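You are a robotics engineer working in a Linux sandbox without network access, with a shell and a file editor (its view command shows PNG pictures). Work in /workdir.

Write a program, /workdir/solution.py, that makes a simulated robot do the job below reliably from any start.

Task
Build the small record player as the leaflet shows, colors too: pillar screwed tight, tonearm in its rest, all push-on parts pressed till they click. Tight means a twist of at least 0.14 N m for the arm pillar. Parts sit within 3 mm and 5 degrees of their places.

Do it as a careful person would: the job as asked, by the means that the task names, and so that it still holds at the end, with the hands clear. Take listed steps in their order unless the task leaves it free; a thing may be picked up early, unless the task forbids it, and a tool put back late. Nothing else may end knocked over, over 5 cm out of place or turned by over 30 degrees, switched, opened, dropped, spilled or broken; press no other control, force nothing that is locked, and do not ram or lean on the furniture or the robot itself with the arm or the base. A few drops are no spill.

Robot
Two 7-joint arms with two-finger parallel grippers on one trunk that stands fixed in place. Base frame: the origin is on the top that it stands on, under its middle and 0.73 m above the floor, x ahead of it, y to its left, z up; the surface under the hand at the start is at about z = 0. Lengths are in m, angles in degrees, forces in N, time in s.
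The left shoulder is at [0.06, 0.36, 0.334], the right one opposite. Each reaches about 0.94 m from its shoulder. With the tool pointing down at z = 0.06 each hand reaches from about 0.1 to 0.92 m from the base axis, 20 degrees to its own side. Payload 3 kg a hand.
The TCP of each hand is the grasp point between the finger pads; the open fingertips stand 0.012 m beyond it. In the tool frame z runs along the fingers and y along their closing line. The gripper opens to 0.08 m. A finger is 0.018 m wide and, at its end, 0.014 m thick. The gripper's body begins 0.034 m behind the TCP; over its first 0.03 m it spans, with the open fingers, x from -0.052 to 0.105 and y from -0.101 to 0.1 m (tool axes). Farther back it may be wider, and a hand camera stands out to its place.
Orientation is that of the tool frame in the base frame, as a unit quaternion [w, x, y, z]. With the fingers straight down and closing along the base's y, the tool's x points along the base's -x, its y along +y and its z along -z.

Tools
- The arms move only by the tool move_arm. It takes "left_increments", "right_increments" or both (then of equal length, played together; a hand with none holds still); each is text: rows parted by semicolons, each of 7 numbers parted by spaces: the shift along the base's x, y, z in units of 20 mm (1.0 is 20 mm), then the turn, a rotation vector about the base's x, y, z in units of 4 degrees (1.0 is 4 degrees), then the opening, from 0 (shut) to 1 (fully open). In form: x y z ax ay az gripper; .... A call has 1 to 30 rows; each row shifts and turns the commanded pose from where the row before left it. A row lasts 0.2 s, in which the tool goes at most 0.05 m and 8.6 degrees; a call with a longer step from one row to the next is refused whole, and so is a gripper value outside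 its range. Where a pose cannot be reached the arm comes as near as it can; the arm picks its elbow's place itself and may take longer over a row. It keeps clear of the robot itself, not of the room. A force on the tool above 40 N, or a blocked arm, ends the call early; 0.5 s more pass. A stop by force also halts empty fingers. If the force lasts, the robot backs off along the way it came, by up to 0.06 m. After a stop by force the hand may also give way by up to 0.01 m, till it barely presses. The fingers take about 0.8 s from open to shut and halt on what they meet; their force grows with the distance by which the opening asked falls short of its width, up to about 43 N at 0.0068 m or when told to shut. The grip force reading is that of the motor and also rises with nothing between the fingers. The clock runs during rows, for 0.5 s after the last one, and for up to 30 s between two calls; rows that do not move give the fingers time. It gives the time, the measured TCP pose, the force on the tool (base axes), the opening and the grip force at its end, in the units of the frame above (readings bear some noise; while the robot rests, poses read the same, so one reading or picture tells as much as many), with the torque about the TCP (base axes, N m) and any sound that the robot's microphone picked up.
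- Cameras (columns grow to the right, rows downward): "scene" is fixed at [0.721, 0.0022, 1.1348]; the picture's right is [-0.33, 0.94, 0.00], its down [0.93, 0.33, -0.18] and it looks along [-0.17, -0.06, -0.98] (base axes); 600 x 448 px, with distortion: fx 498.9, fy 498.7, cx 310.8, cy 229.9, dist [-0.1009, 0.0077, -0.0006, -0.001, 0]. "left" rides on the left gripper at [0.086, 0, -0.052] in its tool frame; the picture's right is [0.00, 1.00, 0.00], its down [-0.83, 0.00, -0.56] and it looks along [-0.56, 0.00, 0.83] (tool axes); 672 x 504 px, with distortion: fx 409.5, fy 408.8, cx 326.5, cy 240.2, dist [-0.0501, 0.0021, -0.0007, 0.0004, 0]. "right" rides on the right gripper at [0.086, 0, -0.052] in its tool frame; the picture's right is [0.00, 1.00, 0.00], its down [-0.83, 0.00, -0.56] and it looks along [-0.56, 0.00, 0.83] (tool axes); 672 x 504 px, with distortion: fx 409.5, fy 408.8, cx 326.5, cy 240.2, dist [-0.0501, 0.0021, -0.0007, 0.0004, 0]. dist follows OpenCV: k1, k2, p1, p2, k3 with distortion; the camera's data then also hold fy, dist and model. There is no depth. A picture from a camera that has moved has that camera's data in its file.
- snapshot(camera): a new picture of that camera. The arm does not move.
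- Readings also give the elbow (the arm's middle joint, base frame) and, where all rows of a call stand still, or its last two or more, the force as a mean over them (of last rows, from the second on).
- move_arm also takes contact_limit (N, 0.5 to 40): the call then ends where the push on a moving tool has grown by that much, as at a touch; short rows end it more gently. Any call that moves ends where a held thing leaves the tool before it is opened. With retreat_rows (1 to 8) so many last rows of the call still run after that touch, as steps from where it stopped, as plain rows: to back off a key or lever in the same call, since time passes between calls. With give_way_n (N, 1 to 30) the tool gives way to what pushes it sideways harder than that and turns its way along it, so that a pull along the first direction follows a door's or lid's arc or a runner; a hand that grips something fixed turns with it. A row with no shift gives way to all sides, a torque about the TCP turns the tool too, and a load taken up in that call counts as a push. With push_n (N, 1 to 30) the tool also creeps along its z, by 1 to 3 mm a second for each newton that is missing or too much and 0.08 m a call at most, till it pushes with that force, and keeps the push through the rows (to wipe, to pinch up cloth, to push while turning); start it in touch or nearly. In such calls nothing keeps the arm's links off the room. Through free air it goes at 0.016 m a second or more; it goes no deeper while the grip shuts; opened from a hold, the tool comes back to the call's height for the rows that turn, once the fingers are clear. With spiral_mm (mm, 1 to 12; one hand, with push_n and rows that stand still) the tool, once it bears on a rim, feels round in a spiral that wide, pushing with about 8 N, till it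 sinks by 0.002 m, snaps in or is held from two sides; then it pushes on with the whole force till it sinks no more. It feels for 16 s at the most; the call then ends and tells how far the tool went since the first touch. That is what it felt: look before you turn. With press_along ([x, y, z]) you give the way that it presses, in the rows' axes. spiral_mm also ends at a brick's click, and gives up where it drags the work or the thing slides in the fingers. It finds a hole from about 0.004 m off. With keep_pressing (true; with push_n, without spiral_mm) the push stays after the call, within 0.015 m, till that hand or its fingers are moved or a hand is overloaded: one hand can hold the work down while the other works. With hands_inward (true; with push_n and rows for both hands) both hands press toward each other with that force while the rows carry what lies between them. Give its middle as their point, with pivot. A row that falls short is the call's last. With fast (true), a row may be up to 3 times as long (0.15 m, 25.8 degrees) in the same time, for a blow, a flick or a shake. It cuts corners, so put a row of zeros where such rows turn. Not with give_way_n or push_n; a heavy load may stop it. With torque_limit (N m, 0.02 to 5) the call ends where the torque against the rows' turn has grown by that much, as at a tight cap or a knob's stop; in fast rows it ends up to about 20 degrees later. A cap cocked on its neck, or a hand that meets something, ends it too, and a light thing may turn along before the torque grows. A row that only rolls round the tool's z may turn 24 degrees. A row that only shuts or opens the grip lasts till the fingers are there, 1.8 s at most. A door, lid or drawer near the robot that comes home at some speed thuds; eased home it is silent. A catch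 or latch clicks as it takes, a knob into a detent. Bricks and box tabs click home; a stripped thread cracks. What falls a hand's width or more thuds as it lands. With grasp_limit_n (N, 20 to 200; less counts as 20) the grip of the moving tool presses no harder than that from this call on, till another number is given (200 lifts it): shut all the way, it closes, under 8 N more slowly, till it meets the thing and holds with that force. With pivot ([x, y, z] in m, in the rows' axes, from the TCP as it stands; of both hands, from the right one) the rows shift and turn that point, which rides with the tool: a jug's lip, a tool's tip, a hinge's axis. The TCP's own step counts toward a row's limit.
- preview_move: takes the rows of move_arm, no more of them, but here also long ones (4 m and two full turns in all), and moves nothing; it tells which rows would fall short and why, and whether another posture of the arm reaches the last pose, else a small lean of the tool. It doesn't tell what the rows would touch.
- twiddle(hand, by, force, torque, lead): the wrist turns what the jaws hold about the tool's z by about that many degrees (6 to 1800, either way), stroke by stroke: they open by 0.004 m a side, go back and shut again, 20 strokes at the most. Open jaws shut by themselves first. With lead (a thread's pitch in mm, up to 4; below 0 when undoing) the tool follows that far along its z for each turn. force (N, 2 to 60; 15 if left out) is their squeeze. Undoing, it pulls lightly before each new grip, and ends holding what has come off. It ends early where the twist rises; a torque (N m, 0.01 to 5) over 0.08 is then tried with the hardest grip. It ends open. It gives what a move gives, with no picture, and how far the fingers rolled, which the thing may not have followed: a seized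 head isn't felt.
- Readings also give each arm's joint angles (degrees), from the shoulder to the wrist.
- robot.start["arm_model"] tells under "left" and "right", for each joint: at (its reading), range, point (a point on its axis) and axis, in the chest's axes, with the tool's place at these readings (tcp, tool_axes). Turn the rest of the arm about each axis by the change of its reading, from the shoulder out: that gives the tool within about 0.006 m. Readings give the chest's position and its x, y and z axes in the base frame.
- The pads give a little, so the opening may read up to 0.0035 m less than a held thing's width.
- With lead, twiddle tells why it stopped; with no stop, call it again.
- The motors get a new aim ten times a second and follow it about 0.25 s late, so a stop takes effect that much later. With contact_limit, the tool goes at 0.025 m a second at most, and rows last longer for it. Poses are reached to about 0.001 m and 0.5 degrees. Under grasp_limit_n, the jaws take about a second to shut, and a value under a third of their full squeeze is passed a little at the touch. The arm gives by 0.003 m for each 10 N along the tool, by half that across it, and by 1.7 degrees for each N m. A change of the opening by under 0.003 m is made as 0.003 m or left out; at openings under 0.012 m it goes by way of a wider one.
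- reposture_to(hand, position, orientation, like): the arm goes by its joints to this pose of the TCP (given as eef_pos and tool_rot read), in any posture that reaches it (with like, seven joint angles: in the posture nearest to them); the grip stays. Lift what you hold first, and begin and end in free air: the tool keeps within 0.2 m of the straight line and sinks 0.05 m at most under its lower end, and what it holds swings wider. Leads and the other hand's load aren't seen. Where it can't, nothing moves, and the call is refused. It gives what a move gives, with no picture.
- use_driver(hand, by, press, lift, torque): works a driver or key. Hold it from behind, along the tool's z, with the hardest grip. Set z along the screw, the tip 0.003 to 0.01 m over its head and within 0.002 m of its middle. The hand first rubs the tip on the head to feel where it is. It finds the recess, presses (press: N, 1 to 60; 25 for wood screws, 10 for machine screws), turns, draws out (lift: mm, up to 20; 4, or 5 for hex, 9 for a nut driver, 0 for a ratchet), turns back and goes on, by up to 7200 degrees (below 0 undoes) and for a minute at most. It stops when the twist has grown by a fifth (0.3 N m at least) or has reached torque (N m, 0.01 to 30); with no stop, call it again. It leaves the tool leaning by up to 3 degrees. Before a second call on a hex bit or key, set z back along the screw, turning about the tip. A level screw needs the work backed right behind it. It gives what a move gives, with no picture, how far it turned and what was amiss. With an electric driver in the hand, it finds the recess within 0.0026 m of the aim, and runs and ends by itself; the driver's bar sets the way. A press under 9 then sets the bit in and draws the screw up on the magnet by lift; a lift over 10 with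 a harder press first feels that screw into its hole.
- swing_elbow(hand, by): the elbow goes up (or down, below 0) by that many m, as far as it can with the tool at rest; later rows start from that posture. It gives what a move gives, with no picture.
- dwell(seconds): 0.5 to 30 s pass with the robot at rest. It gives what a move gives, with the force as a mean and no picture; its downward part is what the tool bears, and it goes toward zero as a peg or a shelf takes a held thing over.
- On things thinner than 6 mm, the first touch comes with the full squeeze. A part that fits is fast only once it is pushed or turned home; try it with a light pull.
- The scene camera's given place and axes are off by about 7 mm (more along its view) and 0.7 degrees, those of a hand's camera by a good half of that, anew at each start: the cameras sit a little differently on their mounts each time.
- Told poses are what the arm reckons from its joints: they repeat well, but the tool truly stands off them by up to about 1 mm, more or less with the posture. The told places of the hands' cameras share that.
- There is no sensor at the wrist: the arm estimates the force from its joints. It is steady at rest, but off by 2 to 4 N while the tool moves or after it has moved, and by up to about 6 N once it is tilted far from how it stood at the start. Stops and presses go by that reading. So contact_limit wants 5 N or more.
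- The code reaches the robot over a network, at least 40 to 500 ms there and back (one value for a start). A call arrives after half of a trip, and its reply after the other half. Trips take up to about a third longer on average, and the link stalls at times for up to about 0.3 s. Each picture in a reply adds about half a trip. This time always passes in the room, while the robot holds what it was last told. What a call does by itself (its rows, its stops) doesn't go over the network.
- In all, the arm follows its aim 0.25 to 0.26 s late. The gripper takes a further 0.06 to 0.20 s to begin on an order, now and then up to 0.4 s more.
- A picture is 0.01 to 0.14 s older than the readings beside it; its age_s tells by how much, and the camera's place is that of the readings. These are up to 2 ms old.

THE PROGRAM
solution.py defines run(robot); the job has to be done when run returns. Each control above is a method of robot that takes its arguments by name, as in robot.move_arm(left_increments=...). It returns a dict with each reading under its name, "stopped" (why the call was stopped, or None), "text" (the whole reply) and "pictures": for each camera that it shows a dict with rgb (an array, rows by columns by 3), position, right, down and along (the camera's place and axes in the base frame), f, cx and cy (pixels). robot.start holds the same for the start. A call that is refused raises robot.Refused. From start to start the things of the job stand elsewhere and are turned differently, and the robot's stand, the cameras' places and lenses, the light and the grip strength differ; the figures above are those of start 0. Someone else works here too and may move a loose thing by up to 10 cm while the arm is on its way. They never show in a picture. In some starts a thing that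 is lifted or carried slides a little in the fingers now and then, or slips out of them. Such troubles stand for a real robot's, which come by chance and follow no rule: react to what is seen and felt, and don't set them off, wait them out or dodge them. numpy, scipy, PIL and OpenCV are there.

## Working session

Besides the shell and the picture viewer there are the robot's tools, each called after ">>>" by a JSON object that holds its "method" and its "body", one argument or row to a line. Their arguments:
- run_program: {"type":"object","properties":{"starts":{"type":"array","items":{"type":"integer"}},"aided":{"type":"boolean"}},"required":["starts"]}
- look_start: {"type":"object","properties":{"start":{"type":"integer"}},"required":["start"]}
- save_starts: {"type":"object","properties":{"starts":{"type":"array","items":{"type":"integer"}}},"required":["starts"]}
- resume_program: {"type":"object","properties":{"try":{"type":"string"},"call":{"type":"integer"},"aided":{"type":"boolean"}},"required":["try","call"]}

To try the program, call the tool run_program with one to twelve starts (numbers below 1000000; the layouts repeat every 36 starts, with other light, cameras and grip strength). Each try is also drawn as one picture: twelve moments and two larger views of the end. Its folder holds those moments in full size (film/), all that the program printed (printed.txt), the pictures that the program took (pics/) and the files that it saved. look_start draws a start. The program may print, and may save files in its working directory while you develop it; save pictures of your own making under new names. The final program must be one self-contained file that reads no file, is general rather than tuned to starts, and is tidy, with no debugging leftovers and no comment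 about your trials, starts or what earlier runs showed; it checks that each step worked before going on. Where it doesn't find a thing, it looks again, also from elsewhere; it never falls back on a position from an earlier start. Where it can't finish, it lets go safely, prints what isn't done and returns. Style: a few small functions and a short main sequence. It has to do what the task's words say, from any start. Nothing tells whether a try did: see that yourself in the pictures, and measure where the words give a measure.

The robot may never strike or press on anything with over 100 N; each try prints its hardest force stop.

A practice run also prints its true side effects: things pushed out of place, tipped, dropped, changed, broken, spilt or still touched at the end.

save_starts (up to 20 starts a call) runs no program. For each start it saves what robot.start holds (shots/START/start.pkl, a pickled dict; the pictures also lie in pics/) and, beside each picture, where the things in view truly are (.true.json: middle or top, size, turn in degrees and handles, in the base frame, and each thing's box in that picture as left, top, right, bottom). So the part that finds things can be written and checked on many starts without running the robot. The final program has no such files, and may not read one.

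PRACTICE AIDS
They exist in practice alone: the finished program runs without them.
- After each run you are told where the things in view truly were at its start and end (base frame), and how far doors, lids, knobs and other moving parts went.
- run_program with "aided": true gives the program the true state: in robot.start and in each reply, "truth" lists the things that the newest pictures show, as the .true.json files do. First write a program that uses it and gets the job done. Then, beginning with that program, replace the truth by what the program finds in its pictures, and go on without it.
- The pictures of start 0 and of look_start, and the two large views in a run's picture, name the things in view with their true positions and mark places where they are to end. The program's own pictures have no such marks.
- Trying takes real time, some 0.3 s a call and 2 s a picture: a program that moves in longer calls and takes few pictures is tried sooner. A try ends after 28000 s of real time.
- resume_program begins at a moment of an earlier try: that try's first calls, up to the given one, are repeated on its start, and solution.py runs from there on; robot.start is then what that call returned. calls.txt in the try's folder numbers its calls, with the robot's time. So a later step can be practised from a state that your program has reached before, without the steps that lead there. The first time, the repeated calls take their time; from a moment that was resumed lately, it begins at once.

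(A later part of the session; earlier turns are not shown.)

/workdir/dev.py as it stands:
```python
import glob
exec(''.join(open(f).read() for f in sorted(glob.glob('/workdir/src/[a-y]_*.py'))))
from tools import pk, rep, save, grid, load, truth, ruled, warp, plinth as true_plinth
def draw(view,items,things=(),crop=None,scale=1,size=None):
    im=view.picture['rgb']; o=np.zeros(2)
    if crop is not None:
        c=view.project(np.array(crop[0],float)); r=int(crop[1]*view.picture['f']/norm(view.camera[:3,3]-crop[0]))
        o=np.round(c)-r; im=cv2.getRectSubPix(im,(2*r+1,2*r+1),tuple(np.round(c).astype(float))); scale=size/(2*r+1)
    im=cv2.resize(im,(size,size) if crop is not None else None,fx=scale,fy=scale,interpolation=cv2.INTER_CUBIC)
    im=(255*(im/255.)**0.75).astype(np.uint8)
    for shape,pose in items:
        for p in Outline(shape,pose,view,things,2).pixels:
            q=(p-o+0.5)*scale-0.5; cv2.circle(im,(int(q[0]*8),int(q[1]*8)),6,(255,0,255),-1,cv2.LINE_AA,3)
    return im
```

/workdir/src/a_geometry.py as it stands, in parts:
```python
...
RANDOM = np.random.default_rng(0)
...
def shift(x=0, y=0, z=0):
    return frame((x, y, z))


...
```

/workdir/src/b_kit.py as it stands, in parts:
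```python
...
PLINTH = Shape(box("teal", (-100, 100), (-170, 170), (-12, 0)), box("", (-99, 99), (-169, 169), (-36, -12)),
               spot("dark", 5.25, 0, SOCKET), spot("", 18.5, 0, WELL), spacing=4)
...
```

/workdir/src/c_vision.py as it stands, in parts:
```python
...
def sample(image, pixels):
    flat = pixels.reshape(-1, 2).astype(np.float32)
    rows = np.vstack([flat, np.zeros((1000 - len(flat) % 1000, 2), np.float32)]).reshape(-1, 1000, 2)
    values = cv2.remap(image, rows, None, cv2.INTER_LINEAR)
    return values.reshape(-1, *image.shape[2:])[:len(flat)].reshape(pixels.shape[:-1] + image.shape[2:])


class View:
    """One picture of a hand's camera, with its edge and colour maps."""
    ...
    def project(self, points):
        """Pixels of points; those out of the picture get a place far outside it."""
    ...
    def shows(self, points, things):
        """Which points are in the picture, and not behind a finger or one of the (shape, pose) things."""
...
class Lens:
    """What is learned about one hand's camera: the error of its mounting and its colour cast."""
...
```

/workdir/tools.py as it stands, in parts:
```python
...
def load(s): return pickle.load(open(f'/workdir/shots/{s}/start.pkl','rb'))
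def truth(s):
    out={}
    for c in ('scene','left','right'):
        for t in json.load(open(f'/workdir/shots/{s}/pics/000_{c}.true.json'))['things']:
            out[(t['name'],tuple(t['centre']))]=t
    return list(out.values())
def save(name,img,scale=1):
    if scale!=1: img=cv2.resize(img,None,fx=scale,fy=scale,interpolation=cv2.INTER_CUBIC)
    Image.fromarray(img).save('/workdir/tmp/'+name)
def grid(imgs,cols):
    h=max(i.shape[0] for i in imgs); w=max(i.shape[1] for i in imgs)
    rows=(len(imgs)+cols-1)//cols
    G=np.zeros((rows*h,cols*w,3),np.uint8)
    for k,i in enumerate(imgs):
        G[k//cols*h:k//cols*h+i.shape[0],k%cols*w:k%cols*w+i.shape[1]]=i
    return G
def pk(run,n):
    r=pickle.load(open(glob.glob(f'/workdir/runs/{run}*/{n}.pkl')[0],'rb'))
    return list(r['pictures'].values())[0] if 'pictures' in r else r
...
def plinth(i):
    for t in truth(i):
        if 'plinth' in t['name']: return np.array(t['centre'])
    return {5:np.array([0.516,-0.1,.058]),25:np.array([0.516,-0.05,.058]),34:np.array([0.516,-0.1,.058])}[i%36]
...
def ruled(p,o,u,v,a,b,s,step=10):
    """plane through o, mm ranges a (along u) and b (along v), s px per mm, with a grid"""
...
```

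View /workdir/start0/pics/000_scene.png

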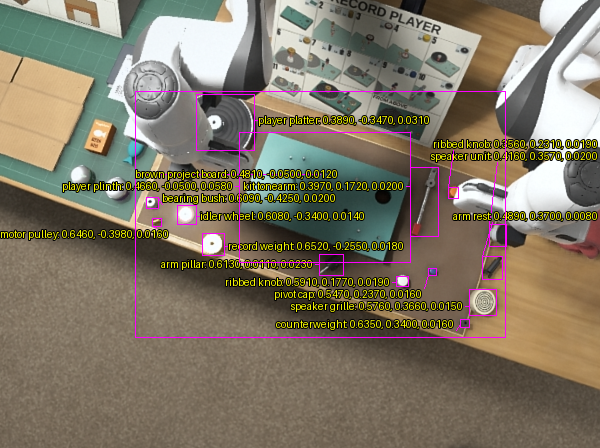

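```bash
cd /workdir && ls runs runs/* | head -150; ls shots/0 shots/0/pics; python3 -c "
from tools import *
s=load(0)
for k,v in s.items():
    if k not in('pictures','text'): print(k,v)
print({k:(v if k!='rgb' else v.shape) for k,v in s['pictures']['scene'].items()})
for t in truth(0): print(t)
"
```

```text
runs:
002_start1
004_start0
005_start0
006_start0
007_start0
008_start0

runs/002_start1:
pics

runs/004_start0:
calls.txt
film
film.png
pics
printed.txt
solution.py
v00.pkl
v01.pkl
v02.pkl
v03.pkl
v04.pkl
v05.pkl

runs/005_start0:
calls.txt
film
film.png
pics
printed.txt
solution.py
v00.pkl
v01.pkl
v02.pkl
v03.pkl
v04.pkl
v05.pkl
v06.pkl
v07.pkl
v08.pkl
v09.pkl
v10.pkl

runs/006_start0:
arm_pillar_8_0.pkl
arm_pillar_8_1.pkl
arm_pillar_8_2.pkl
arm_rest_9_0.pkl
arm_rest_9_1.pkl
arm_rest_9_2.pkl
bearing_bush_1_0.pkl
bearing_bush_1_1.pkl
bearing_bush_1_2.pkl
calls.txt
counterweight_5_0.pkl
counterweight_5_1.pkl
counterweight_5_2.pkl
film
film.png
hand_0.pkl
hand_1.pkl
hand_2.pkl
hand_3.pkl
hand_4.pkl
idler_wheel_0_0.pkl
idler_wheel_0_1.pkl
idler_wheel_0_2.pkl
kit_tonearm_4_0.pkl
kit_tonearm_4_1.pkl
kit_tonearm_4_2.pkl
motor_pulley_7_0.pkl
motor_pulley_7_1.pkl
motor_pulley_7_2.pkl
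pics
pivot_cap_10_0.pkl
pivot_cap_10_1.pkl
pivot_cap_10_2.pkl
player_platter_2_0.pkl
player_platter_2_1.pkl
player_platter_2_2.pkl
printed.txt
record_weight_3_0.pkl
record_weight_3_1.pkl
record_weight_3_2.pkl
ribbed_knob_12_0.pkl
ribbed_knob_12_1.pkl
ribbed_knob_12_2.pkl
ribbed_knob_13_0.pkl
ribbed_knob_13_1.pkl
ribbed_knob_13_2.pkl
shut.pkl
solution.py
speaker_grille_11_0.pkl
speaker_grille_11_1.pkl
speaker_grille_11_2.pkl
speaker_unit_6_0.pkl
speaker_unit_6_1.pkl
speaker_unit_6_2.pkl
w20.pkl

runs/007_start0:
c00.pkl
c01.pkl
c02.pkl
c03.pkl
c04.pkl
c05.pkl
c06.pkl
c07.pkl
c08.pkl
c09.pkl
c10.pkl
c11.pkl
c12.pkl
c13.pkl
c14.pkl
c15.pkl
c16.pkl
c17.pkl
c18.pkl
c19.pkl
c20.pkl
c21.pkl
c22.pkl
c23.pkl
c24.pkl
c25.pkl
c26.pkl
c27.pkl
c28.pkl
c29.pkl
calls.txt
film
film.png
pics
printed.txt
solution.py

runs/008_start0:
bearing bush_done.pkl
bearing bush_held.pkl
bearing bush_pre.pkl
calls.txt
film
film.png
idler wheel_done.pkl
idler wheel_held.pkl
idler wheel_pre.pkl
orange knob_done.pkl
shots/0:
pics
start.pkl

shots/0/pics:
000_left.json
000_left.png
000_left.true.json
000_right.json
000_right.png
000_right.true.json
000_scene.json
000_scene.png
000_scene.true.json
stopped None
time_s 0.0
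left_eef_pos [0.4705, 0.2667, 0.3132]
left_tool_rot [0.0, 0.0, 1.0, 0.0]
left_wrist_force [0.0, 0.0, 0.0]
left_wrist_torque [0.0, 0.0, 0.0]
left_gripper_width 0.0801
left_finger_force 0.2
left_joint angles [7.0, -20.8, 5.6, 143.5, 2.3, 57.3, 10.9]
left_elbow [0.0239, 0.3557, 0.659]
right_eef_pos [0.537, -0.2642, 0.3013]
right_tool_rot [-0.001, -0.001, 1.0, 0.0]
right_wrist_force [0.0, 0.0, 0.0]
right_wrist_torque [0.0, 0.0, 0.0]
right_gripper_width 0.0801
right_finger_force 0.1
right_joint angles [6.0, -8.4, 5.3, 133.0, 0.9, 55.5, 10.6]
right_elbow [0.094, -0.349, 0.659]
chest position [-0.0, 0.0002, 0.334]
chest axes [[1.0, 0.0, 0.0], [0.0, 1.0, 0.0], [0.0, 0.0, 1.0]]
arm_model {'left': {'at': [6.96, -20.8, 5.57, 143.46, 2.35, 57.3, 10.89], 'range': [[-164.0, 164.0], [-99.0, 99.0], [-164.0, 164.0], [6.0, 174.0], [-164.0, 164.0], [-33.0, 179.0], [-209.0, 119.0]], 'point': [[0.06, 0.36, 0.0], [0.06, 0.36, 0.0], [-0.0514, 0.3736, 0.2954], [0.0238, 0.3563, 0.3246], [0.3842, 0.2835, 0.1863], [0.3842, 0.2835, 0.1863], [0.4705, 0.2669, 0.0793]], 'axis': [[0.0, 0.0, -1.0], [0.1211, 0.9926, 0.0], [0.3525, -0.043, -0.9348], [0.2107, 0.977, 0.0345], [-0.826, 0.159, 0.5407], [0.1891, 0.982, 0.0], [0.0006, -0.0001, 1.0]], 'slides': [False, False, False, False, False, False, False], 'tcp': [0.4705, 0.2669, -0.0207], 'tool_axes': [[-1.0, 0.0001, 0.0006], [0.0001, 1.0, 0.0001], [-0.0006, 0.0001, -1.0]]}, 'right': {'at': [5.96, -8.38, 5.27, 132.95, 0.95, 55.47, 10.58], 'range': [[-164.0, 164.0], [-99.0, 99.0], [-164.0, 164.0], [6.0, 174.0], [-164.0, 164.0], [-33.0, 179.0], [-209.0, 119.0]], 'point': [[0.06, -0.36, 0.0], [0.06, -0.36, 0.0], [0.0142, -0.3648, 0.3127], [0.0942, -0.3488, 0.3246], [0.4507, -0.2804, 0.1745], [0.4507, -0.2804, 0.1745], [0.537, -0.2642, 0.0674]], 'axis': [[0.0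, 0.0, 1.0], [-0.1039, 0.9946, 0.0], [-0.145, -0.0151, 0.9893], [-0.1939, 0.9809, -0.0134], [0.809, 0.1521, -0.5678], [-0.1847, 0.9828, 0.0002], [-0.0012, 0.0, -1.0]], 'slides': [False, False, False, False, False, False, False], 'tcp': [0.5369, -0.2642, -0.0326], 'tool_axes': [[-1.0, -0.0011, 0.0012], [-0.0011, 1.0, 0.0], [-0.0012, 0.0, -1.0]]}}
{'position': array([0.721 , 0.0022, 1.1348]), 'right': array([-0.3327,  0.943 ,  0.    ]), 'down': array([ 0.9282,  0.3275, -0.1766]), 'along': array([-0.1665, -0.0588, -0.9843]), 'f': 498.9, 'cx': 310.8, 'cy': 229.9, 'fy': 498.7, 'dist': array([-0.1009,  0.0077, -0.0006, -0.001 ,  0.    ]), 'model': 'radial', 'age_s': 0.092, 'rgb': (448, 600, 3)}
{'name': 'idler wheel', 'centre': [0.608, -0.34, 0.014], 'size': [0.042, 0.042, 0.009], 'yaw': 90.0, 'tilt': 0, 'foot_top_z': [0.009, 0.018], 'box': [224, 149, 273, 196]}
{'name': 'bearing bush', 'centre': [0.609, -0.425, 0.02], 'size': [0.022, 0.021, 0.022], 'yaw': 50.0, 'tilt': 0, 'foot_top_z': [0.009, 0.031], 'box': [137, 161, 169, 193]}
{'name': 'player platter', 'centre': [0.389, -0.347, 0.031], 'size': [0.177, 0.177, 0.044], 'yaw': 90.0, 'tilt': 0, 'foot_top_z': [0.009, 0.053], 'box': [115, -38, 310, 13]}
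{'name': 'record weight', 'centre': [0.652, -0.255, 0.018], 'size': [0.046, 0.046, 0.018], 'yaw': -91.0, 'tilt': 0, 'foot_top_z': [0.009, 0.027], 'box': [318, 192, 368, 244]}
{'name': 'kit tonearm', 'centre': [0.397, 0.172, 0.02], 'size': [0.02, 0.17, 0.021], 'yaw': 90.0, 'tilt': 0, 'foot_top_z': [0.009, 0.03]}
{'name': 'counterweight', 'centre': [0.635, 0.34, 0.016], 'size': [0.019, 0.018, 0.013], 'yaw': -65.0, 'tilt': 0, 'foot_top_z': [0.009, 0.022]}
{'name': 'speaker unit', 'centre': [0.416, 0.357, 0.02], 'size': [0.05, 0.05, 0.026], 'yaw': -27.0, 'tilt': 35, 'foot_top_z': [-0.01, 0.051]}
{'name': 'motor pulley', 'centre': [0.646, -0.398, 0.016], 'size': [0.014, 0.014, 0.018], 'yaw': -144.0, 'tilt': 90, 'foot_top_z': [0.007, 0.024], 'box': [179, 200, 203, 221]}
{'name': 'arm pillar', 'centre': [0.613, 0.011, 0.023], 'size': [0.027, 0.027, 0.055], 'yaw': 57.0, 'tilt': 90, 'foot_top_z': [0.005, 0.04], 'box': [612, 153, 680, 211]}
{'name': 'arm rest', 'centre': [0.489, 0.37, 0.008], 'size': [0.019, 0.016, 0.056], 'yaw': 68.0, 'tilt': 90, 'foot_top_z': [0.0, 0.016]}
{'name': 'pivot cap', 'centre': [0.547, 0.237, 0.016], 'size': [0.016, 0.016, 0.013], 'yaw': -33.0, 'tilt': 0, 'foot_top_z': [0.009, 0.022]}
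{'name': 'speaker grille', 'centre': [0.576, 0.366, 0.015], 'size': [0.058, 0.058, 0.018], 'yaw': -99.0, 'tilt': 12, 'foot_top_z': [-0.001, 0.031]}
{'name': 'ribbed knob', 'centre': [0.591, 0.177, 0.019], 'size': [0.024, 0.024, 0.02], 'yaw': 77.0, 'tilt': 0, 'foot_top_z': [0.009, 0.029]}
{'name': 'ribbed knob', 'centre': [0.356, 0.231, 0.019], 'size': [0.024, 0.024, 0.02], 'yaw': 133.0, 'tilt': 0, 'foot_top_z': [0.009, 0.029]}
{'name': 'player plinth', 'centre': [0.466, -0.05, 0.058], 'size': [0.34, 0.2, 0.098], 'yaw': 90.0, 'tilt': 0, 'foot_top_z': [0.009, 0.107], 'box': [387, -38, 690, 147]}
{'name': 'brown project board', 'centre': [0.481, -0.05, 0.012], 'size': [0.8, 0.37, 0.023], 'yaw': 90.0, 'tilt': 0, 'foot_top_z': [0.0, 0.023], 'box': [73, -33, 690, 228]}
```

```bash
cd /workdir && rm -f tmp/*.png && python3 -c "
from tools import *
ims=[load(s)['pictures'][c]['rgb'] for s in (1,2,13) for c in ('right','left')]
save('a.png',grid(ims,2))
ims=[load(s)['pictures']['scene']['rgb'] for s in (1,2,4,13,18,27)]
save('b.png',grid(ims,2))
"
```

```text
(no output)
```

View /workdir/tmp/a.png

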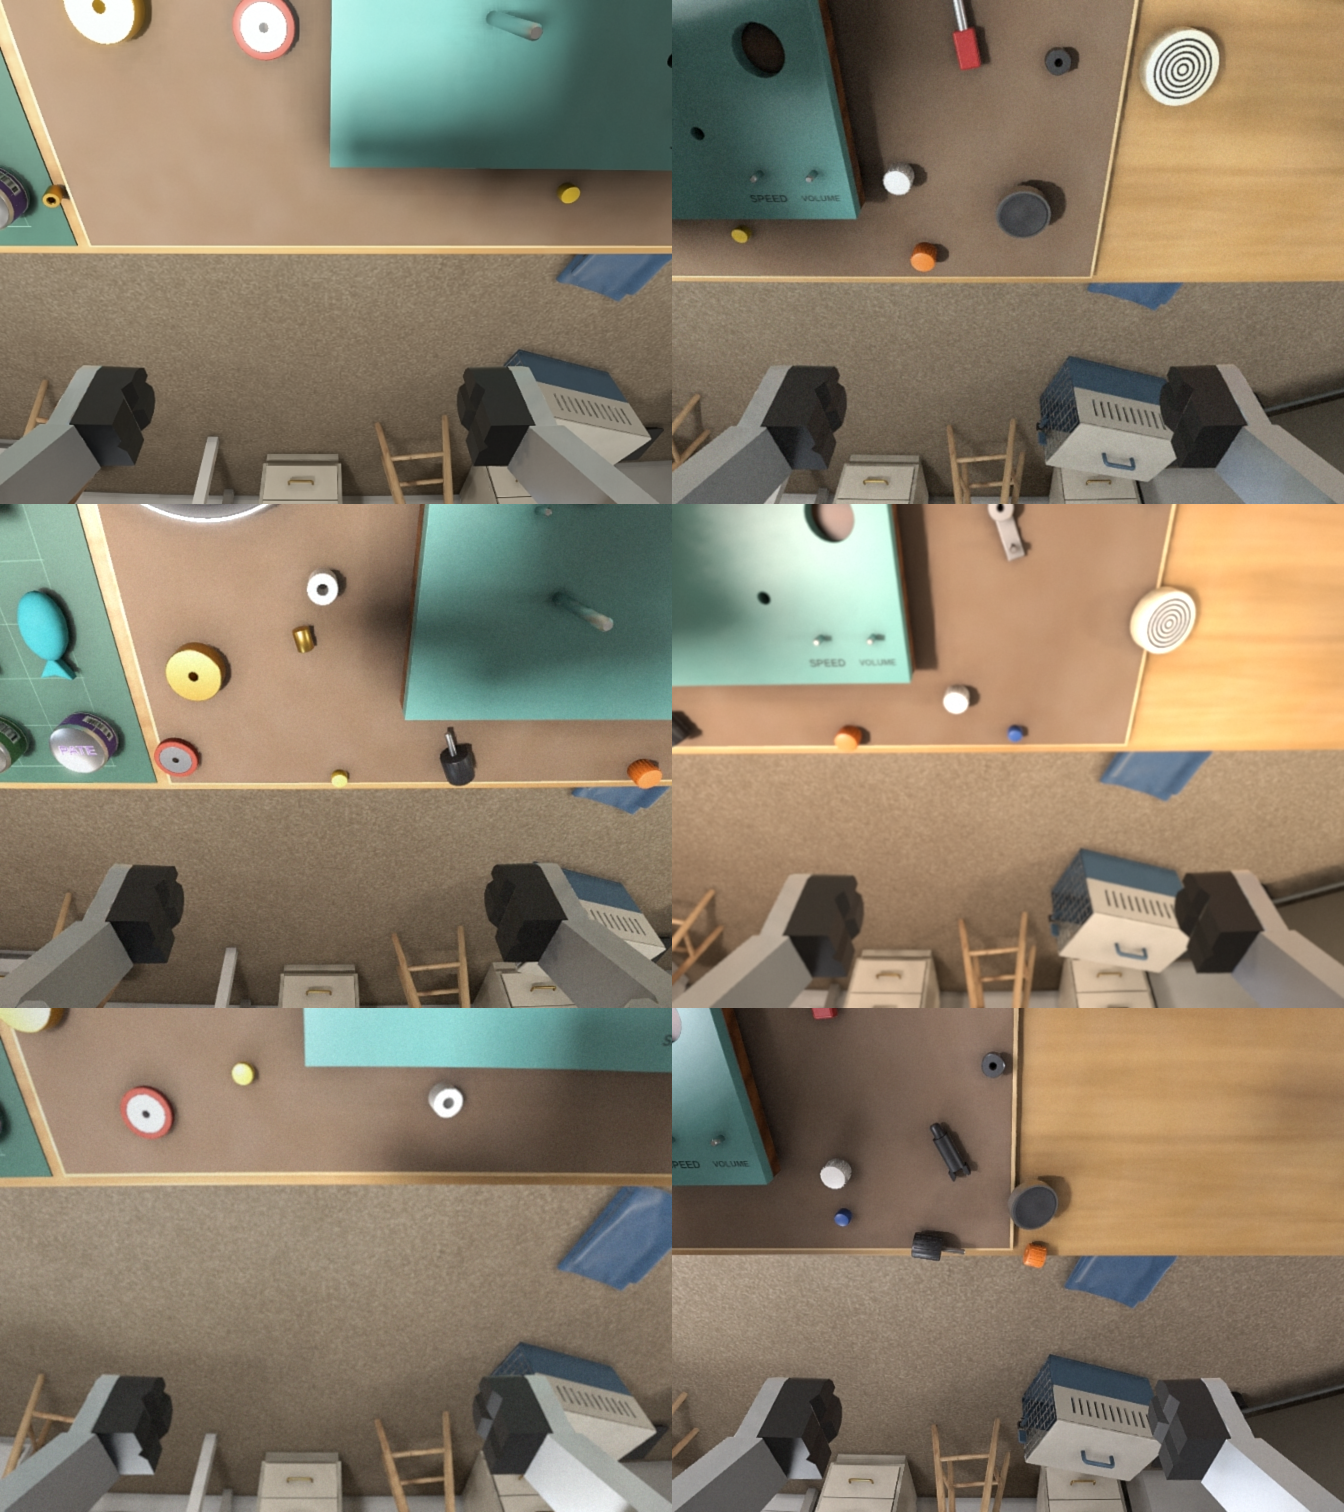

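View /workdir/tmp/b.png

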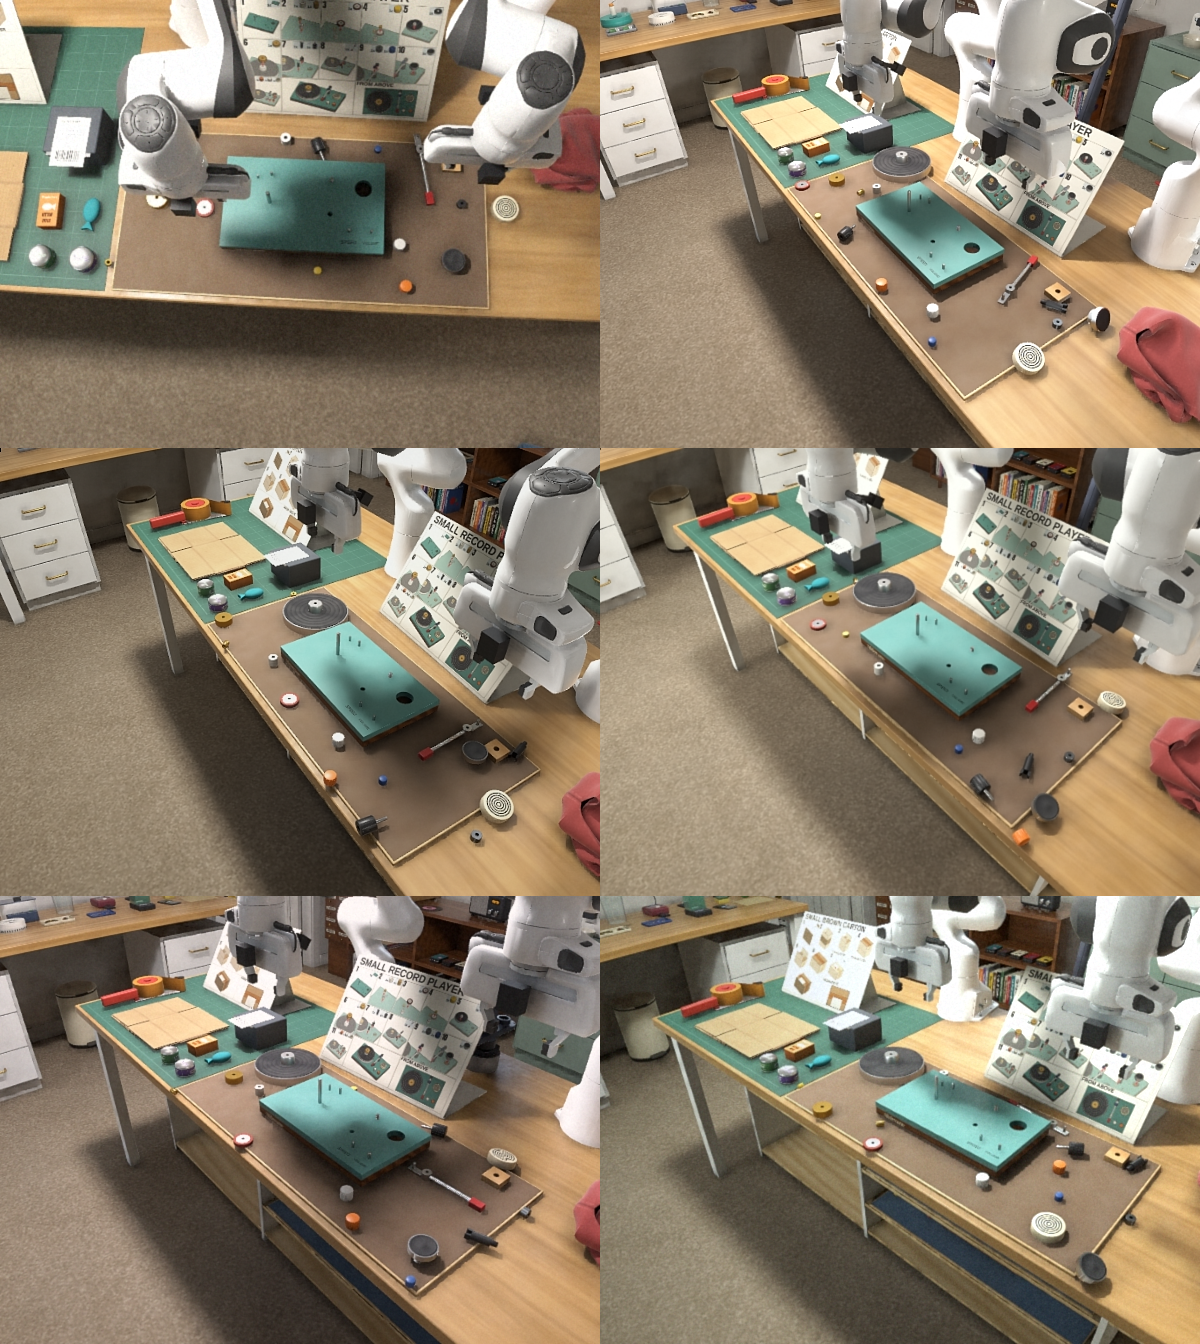

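```bash
cd /workdir
rm -f tmp/*.png; python3 - <<'E'
from tools import *
for s in range(36):
    T=truth(s); P=plinth(s)
    b=[t for t in T if 'board' in t['name']]; pl=[t for t in T if 'plinth' in t['name']]
    print(s,P,[(np.round((np.array(t['centre'])-P)*1000),t['yaw'],t['foot_top_z']) for t in b],[(t['yaw'],t['foot_top_z']) for t in pl],sorted({t['name'] for t in T if not any(k in t['name'] for k in('idler','bush','player','weight','tonearm','speaker','pulley','arm ','pivot','knob','board'))}))
ims=[]
for s in (0,1,2,4,13,18,27,30):
    p=load(s)['pictures']['scene']; P=plinth(s)
    ims.append(ruled(p,[P[0],P[1],0.009],[0,1,0],[1,0,0],(-650,650),(-330,260),0.62,100))
save('a.png',grid(ims,2))
E
```

```text
0 [ 0.466 -0.05   0.058] [(array([ 15.,   0., -46.]), 90.0, [0.0, 0.023])] [(90.0, [0.009, 0.107])] []
1 [ 0.516 -0.1    0.058] [(array([ 15.,   0., -46.]), 90.0, [0.0, 0.023])] [(90.0, [0.009, 0.107])] []
2 [0.516 0.    0.058] [] [(90.0, [0.009, 0.107])] []
3 [0.516 0.    0.058] [(array([ 15.,   0., -46.]), 90.0, [0.0, 0.023])] [(90.0, [0.009, 0.107])] []
4 [0.516 0.    0.058] [] [(90.0, [0.009, 0.107])] []
5 [ 0.516 -0.1    0.058] [] [] []
6 [0.566 0.05  0.058] [] [(90.0, [0.009, 0.107])] []
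7 [0.516 0.    0.058] [] [(90.0, [0.009, 0.107])] []
8 [0.516 0.05  0.058] [] [(90.0, [0.009, 0.107])] []
9 [0.516 0.    0.058] [] [(90.0, [0.009, 0.107])] []
10 [0.516 0.05  0.058] [] [(90.0, [0.009, 0.107])] []
11 [0.516 0.    0.058] [] [(90.0, [0.009, 0.107])] []
12 [0.516 0.    0.058] [] [(90.0, [0.009, 0.107])] []
13 [0.516 0.    0.058] [] [(90.0, [0.009, 0.107])] []
14 [0.516 0.    0.058] [(array([ 15.,   0., -46.]), 90.0, [0.0, 0.023])] [(90.0, [0.009, 0.107])] []
15 [0.516 0.05  0.058] [] [(90.0, [0.009, 0.107])] []
16 [ 0.516 -0.1    0.058] [] [(90.0, [0.009, 0.107])] []
17 [0.566 0.05  0.058] [] [(90.0, [0.009, 0.107])] []
18 [0.516 0.    0.058] [(array([ 15.,   0., -46.]), 90.0, [0.0, 0.023])] [(90.0, [0.009, 0.107])] []
19 [0.516 0.    0.058] [] [(90.0, [0.009, 0.107])] []
20 [0.516 0.    0.058] [] [(90.0, [0.009, 0.107])] []
21 [0.566 0.05  0.058] [] [(90.0, [0.009, 0.107])] []
22 [ 0.516 -0.1    0.058] [(array([ 15.,   0., -46.]), 90.0, [0.0, 0.023])] [(90.0, [0.009, 0.107])] []
23 [0.566 0.1   0.058] [] [(90.0, [0.009, 0.107])] []
24 [0.566 0.05  0.058] [] [(90.0, [0.009, 0.107])] []
25 [ 0.516 -0.05   0.058] [] [] ['pate can']
26 [0.516 0.    0.058] [] [(90.0, [0.009, 0.107])] []
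27 [0.566 0.05  0.058] [] [(90.0, [0.009, 0.107])] []
28 [0.516 0.05  0.058] [] [(90.0, [0.009, 0.107])] []
29 [0.516 0.05  0.058] [] [(90.0, [0.009, 0.107])] []
30 [0.516 0.    0.058] [] [(90.0, [0.009, 0.107])] []
31 [ 0.566 -0.15   0.058] [] [(90.0, [0.009, 0.107])] []
32 [ 0.516 -0.1    0.058] [] [(90.0, [0.009, 0.107])] []
33 [ 0.566 -0.05   0.058] [] [(90.0, [0.009, 0.107])] []
34 [ 0.516 -0.1    0.058] [] [] ['pate can']
35 [0.516 0.    0.058] [] [(90.0, [0.009, 0.107])] []
```

View /workdir/tmp/a.png

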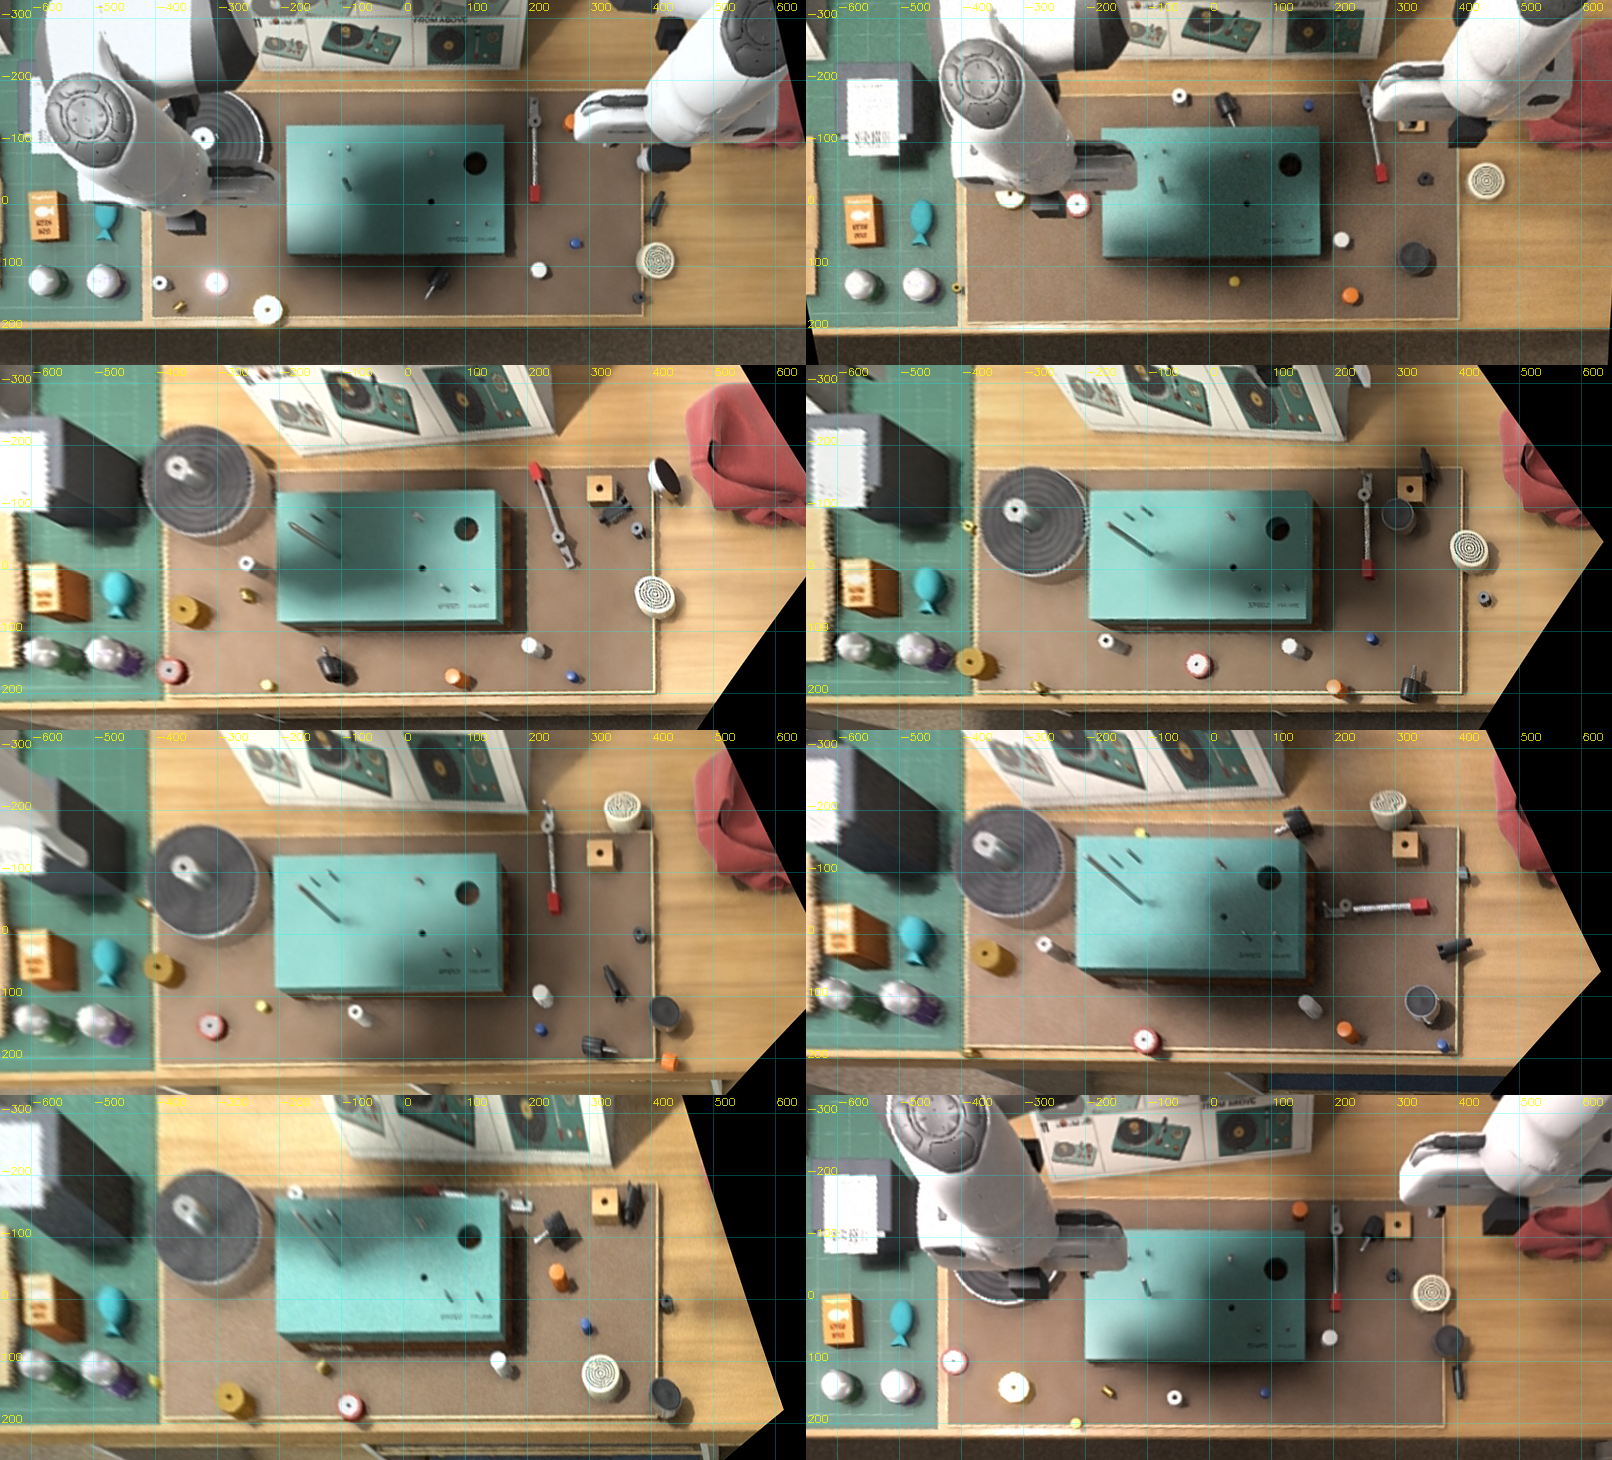

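```bash
cd /workdir && rm -f tmp/*.png; python3 - <<'E'
from dev import *
import matplotlib; matplotlib.use('Agg'); import matplotlib.pyplot as plt
np.set_printoptions(suppress=True,precision=2,linewidth=170)
reg={'teal':((-90,90),(-160,160),45),'board':((120,190),(-380,380),9),'boardL':((-100,190),(230,380),9),'boardR':((20,190),(-380,-230),9),'wood':((0,200),(430,700),0),'mat':((-50,170),(-460,-430),1)}
col={'teal':'c','board':'saddlebrown','boardL':'saddlebrown','boardR':'saddlebrown','wood':'orange','mat':'g'}
fig,ax=plt.subplots(1,2,figsize=(16,8))
for s in list(range(38))+[72,73]:
    P=true_plinth(s)*1000
    for c in('left','right'):
        v=View(load(s)['pictures'][c],Lens(),80); row=[]
        for k,(xs,ys,z) in reg.items():
            pts=np.c_[RANDOM.uniform(*xs,600)+P[0],RANDOM.uniform(*ys,600)+P[1],np.full(600,z)]
            ok=v.shows(pts,[] if k=='teal' else [(PLINTH,shift(P[0],P[1],45))])
            if ok.sum()<30: continue
            L=sample(v.logs,v.project(pts[ok])); f=np.c_[L[:,0]-L[:,1],L[:,2]-L[:,1],L.mean(1)]
            m=np.median(f,0); ax[0].plot(m[0],m[1],'o',color=col[k]); ax[1].plot(f[:25,0],f[:25,1],'.',color=col[k],ms=3)
            if s<8: row.append('%s %s'%(k,m))
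        if row: print(s,c,*row)
for a in ax: a.grid(); a.set_xlim(-.8,.6); a.set_ylim(-.8,.3)
plt.savefig('tmp/a.png',dpi=80)
E
```

```text
Traceback (most recent call last):
  File "<stdin>", line 2, in <module>
ModuleNotFoundError: No module named 'matplotlib'
```

View /workdir/tmp/a.png

```text
The path /workdir/tmp/a.png does not exist. Please provide a valid path.
```

```bash
cd /workdir && cat >> tools.py <<'E'
def scatter(sets,xr,yr,size=700,step=(0.2,0.2)):
    im=np.full((size,size,3),225,np.uint8)
    X=lambda x:int((x-xr[0])/(xr[1]-xr[0])*size); Y=lambda y:int((yr[1]-y)/(yr[1]-yr[0])*size)
    for x in np.arange(np.ceil(xr[0]/step[0])*step[0],xr[1],step[0]): cv2.line(im,(X(x),0),(X(x),size),(195,195,195)); cv2.putText(im,'%.1f'%x,(X(x),size-4),0,.4,(0,0,0))
    for y in np.arange(np.ceil(yr[0]/step[1])*step[1],yr[1],step[1]): cv2.line(im,(0,Y(y)),(size,Y(y)),(195,195,195)); cv2.putText(im,'%.1f'%y,(2,Y(y)),0,.4,(0,0,0))
    for pts,c,r in sets:
        for x,y in np.array(pts).reshape(-1,2): cv2.circle(im,(X(x),Y(y)),r,c,-1)
    return im
E
python3 - <<'E'
from dev import *
from tools import scatter
np.set_printoptions(suppress=True,precision=2,linewidth=170)
reg={'teal':((-90,90),(-160,160),45),'board':((120,190),(-380,380),9),'boardL':((-100,190),(230,380),9),'boardR':((20,190),(-380,-230),9),'wood':((0,200),(430,700),0),'mat':((-50,170),(-460,-430),1)}
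col={'teal':(0,170,170),'board':(120,60,20),'boardL':(120,60,20),'boardR':(120,60,20),'wood':(255,150,0),'mat':(0,120,0)}
A=[];B=[];C=[]
for s in list(range(38))+[72,73]:
    P=true_plinth(s)*1000
    for c in('left','right'):
        v=View(load(s)['pictures'][c],Lens(),80); row=[]; F={}
        for k,(xs,ys,z) in reg.items():
            pts=np.c_[RANDOM.uniform(*xs,600)+P[0],RANDOM.uniform(*ys,600)+P[1],np.full(600,z)]
            ok=v.shows(pts,[] if k=='teal' else [(PLINTH,shift(P[0],P[1],45))])
            if ok.sum()<30: continue
            L=sample(v.logs,v.project(pts[ok])); f=np.c_[L[:,0]-L[:,1],L[:,2]-L[:,1],L.mean(1)]
            m=np.median(f,0); A.append((m[:2],col[k],3)); B.append((f[:25,:2],col[k],1)); F[k]=f
            if s<8: row.append('%s %s'%(k,m))
        if row: print(s,c,*row)
        b=[F[k] for k in F if 'board' in k]
        if b:
            m=np.median(np.vstack(b),0)
            for k in F: C.append((F[k][:25,:2]-m[:2]+(.22,-.18),col[k],1))
save('a.png',grid([scatter(S,(-.8,.6),(-.8,.3),560) for S in(A,B,C)],3))
E
```

```text
0 left teal [-0.3  -0.07  4.59] board [ 0.2  -0.21  4.75] boardL [ 0.2  -0.21  4.86] wood [ 0.25 -0.42  5.14]
0 right teal [-0.35 -0.06  4.38] board [ 0.18 -0.19  4.67] boardR [ 0.17 -0.18  4.96] mat [-0.22 -0.1   4.67]
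1 left teal [-0.37 -0.05  4.27] board [ 0.17 -0.18  4.74] boardL [ 0.17 -0.18  4.77] wood [ 0.21 -0.39  5.07]
1 right teal [-0.37 -0.06  4.58] board [ 0.17 -0.2   4.98] boardR [ 0.16 -0.18  5.1 ] mat [-0.27 -0.12  4.9 ]
2 left teal [-0.21 -0.09  5.23] board [ 0.25 -0.24  5.05] boardL [ 0.24 -0.25  5.04] wood [ 0.23 -0.43  5.26]
2 right teal [-0.35 -0.07  4.56] board [ 0.19 -0.2   4.96] boardR [ 0.19 -0.19  5.08] mat [-0.21 -0.11  4.97]
3 left teal [-0.26  0.    4.77] board [ 0.19 -0.15  4.71] boardL [ 0.19 -0.15  4.75] wood [ 0.24 -0.4   4.95]
3 right teal [-0.34 -0.06  4.14] board [ 0.22 -0.15  4.64] boardR [ 0.2  -0.15  4.85] mat [-0.23 -0.07  4.71]
4 left teal [-0.37 -0.08  4.25] board [ 0.17 -0.21  4.75] boardL [ 0.18 -0.21  4.51] wood [ 0.22 -0.41  5.02]
4 right teal [-0.34 -0.04  4.94] board [ 0.19 -0.18  4.92] boardR [ 0.19 -0.17  5.04] mat [-0.24 -0.1   4.56]
5 left teal [-0.04 -0.08  5.5 ] board [ 0.28 -0.26  4.79] boardL [ 0.29 -0.27  4.76] wood [ 0.33 -0.5   4.82]
5 right teal [-0.33 -0.08  5.14] board [ 0.14 -0.19  5.04] boardR [ 0.21 -0.22  4.99] mat [-0.22 -0.14  4.9 ]
6 left teal [-0.33 -0.03  4.95] board [ 0.17 -0.18  4.88] boardL [ 0.18 -0.18  4.84] wood [ 0.24 -0.44  4.94]
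6 right teal [-0.38 -0.04  4.94] board [ 0.17 -0.17  4.96] boardR [ 0.17 -0.16  5.12] mat [-0.29 -0.1   4.97]
7 left teal [-0.2  -0.06  5.26] board [ 0.2  -0.22  4.95] boardL [ 0.21 -0.23  4.93] wood [ 0.27 -0.46  5.01]
7 right teal [-0.39 -0.06  4.98] board [ 0.16 -0.18  5.07] boardR [ 0.16 -0.18  5.14] mat [-0.26 -0.1   4.99]
```

View /workdir/tmp/a.png

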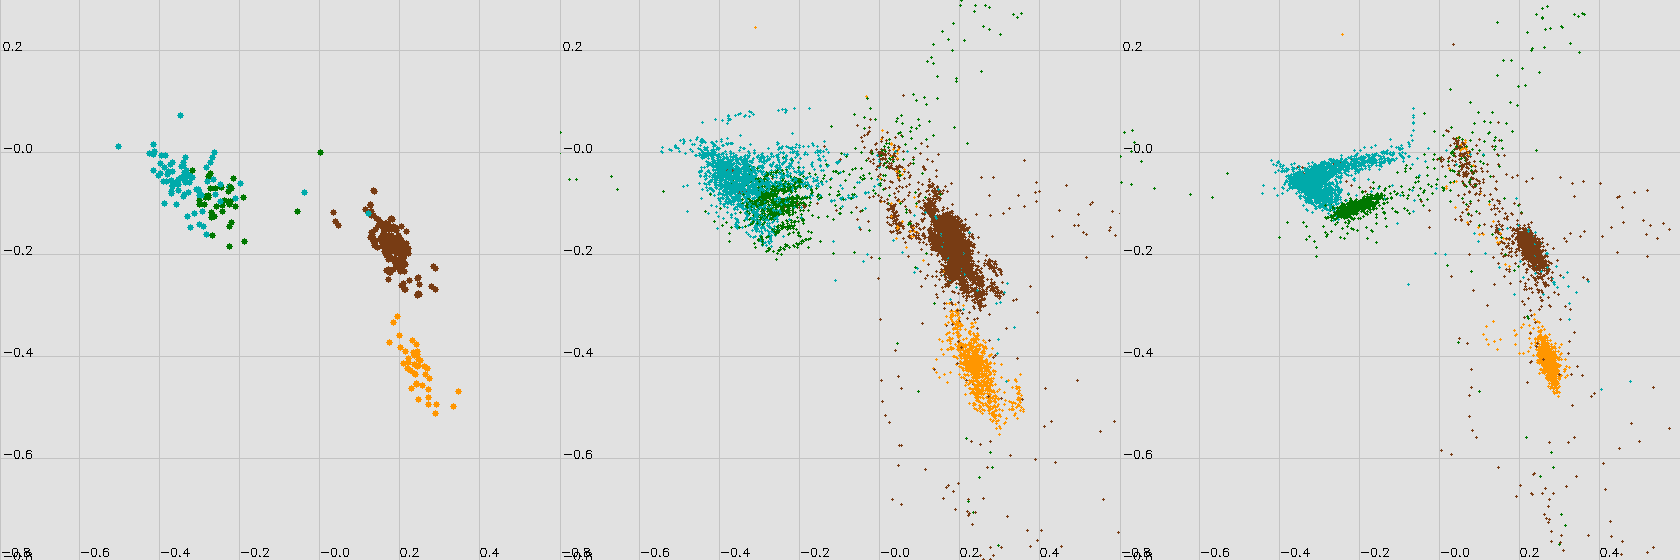

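```bash
cd /workdir && cat runs/007_start0/calls.txt | cut -c1-150 | head -20; cat runs/007_start0/solution.py | tail -32; rm -f tmp/*.png; python3 - <<'E'
from dev import *
import pickle
L=Lens(); L.error=pickle.load(open('tmp/lens0.pkl','rb'))[0]
ims=[pk('005','v%02d'%i)['rgb'] for i in range(11)]
save('a.png',grid([cv2.resize(i,(448,336)) for i in ims],3))
E
```

```text
1 1.5 s move_arm
2 3.3 s move_arm
3 6.5 s move_arm
4 6.6 s snapshot
5 9.1 s move_arm
6 9.2 s snapshot
7 11.6 s move_arm
8 11.7 s snapshot
9 14.2 s move_arm
10 14.3 s snapshot
11 16.2 s move_arm
12 16.2 s snapshot
13 19.5 s move_arm
14 19.6 s snapshot
15 22.9 s move_arm
16 23.0 s snapshot
17 24.5 s move_arm
18 24.6 s snapshot
19 27.9 s move_arm
20 27.9 s snapshot

import pickle, time
def keep(arm,name):
    v=arm.look(); pickle.dump(dict(v.picture,opening=arm.opening,hand=arm.name,tool=arm.tool),open(name+'.pkl','wb')); return v
def aim(p,yaw=0,tilt=0): return shift(*p)@spin(z=yaw)@DOWN@spin(y=tilt)
def brief(arm):
    r=arm.reply; skip=('time_s','chest','left' if arm.name=='right' else 'right',arm.name+'_',arm.name+' joints allow')
    return '%.1f p=%s w=%.1f F=%s T=%s | %s'%(r['time_s'],arm.tool[:3,3].round(1),arm.opening,arm.force,r[arm.name+'_wrist_torque'],' / '.join(l for l in r['text'].split('\n') if not l.startswith(skip)))
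def run(robot):
    L,R=Arm(robot,'left'),Arm(robot,'right')
    c=np.array([466,-50,0.])
    L.move(aim((450,420,280))); R.move(aim((450,-450,280)))
    n=0
    for arm in (L,R):
        s=-arm.side
        for p,yaw,tilt in [((0,0,250),0,0),((0,0,250),60*s,0),((0,0,250),120*s,0),((0,0,220),179*s,0),((55,118,110),179*s,0),((55,118,110),90*s,0),((55,118,110),0,0),((-20,55,105),0,0),((-20,55,105),90*s,0),((-20,55,105),170*s,0),((-20,-85,140),170*s,0),((-20,-85,140),90*s,0),((-20,-85,140),0,0),((-55,-88,125),0,20),((60,0,220),0,25)]:
            if arm.move(aim(c+p,yaw,tilt),wait=1): print(brief(arm)); return
            keep(arm,'c%02d'%n); n+=1
        arm.move(aim((450,430*arm.side,280)))
    arm=L
    arm.move(aim((500,200,200)),wait=2); print(brief(arm))
    t=time.time()
    for d in (0.2,0.2,0.2,-0.2,-0.2,0.5,-0.5,1,-1):
        p=arm.tool[:3,3].copy(); arm.move(shift(d,d,0)@arm.tool); print(d,(arm.tool[:3,3]-p).round(2),end='; ')
    print(time.time()-t)
    for k in range(3):
        arm.move(aim((520,150,150))); print((arm.tool[:3,3]).round(2),turn_of(arm.tool@inv(DOWN)).round(2))
    print(robot.preview_move(left_increments='0 0 0 0 0 40 1'))
    print(robot.preview_move(left_increments='0 0 0 0 0 -10 1'))
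    t=time.time()
    arm.read(robot.reposture_to(hand='left',position=[0.5,0.2,0.25],orientation=list(Rotation.from_matrix(aim((0,0,0),-120,50)[:3,:3]).as_quat(scalar_first=True)))); print(brief(arm),arm.joints,time.time()-t)
    arm.read(robot.reposture_to(hand='left',position=[0.5,0.2,0.25],orientation=[0,0,1,0],like=[20,-10,0,135,0,55,20])); print(brief(arm),arm.joints,time.time()-t)
```

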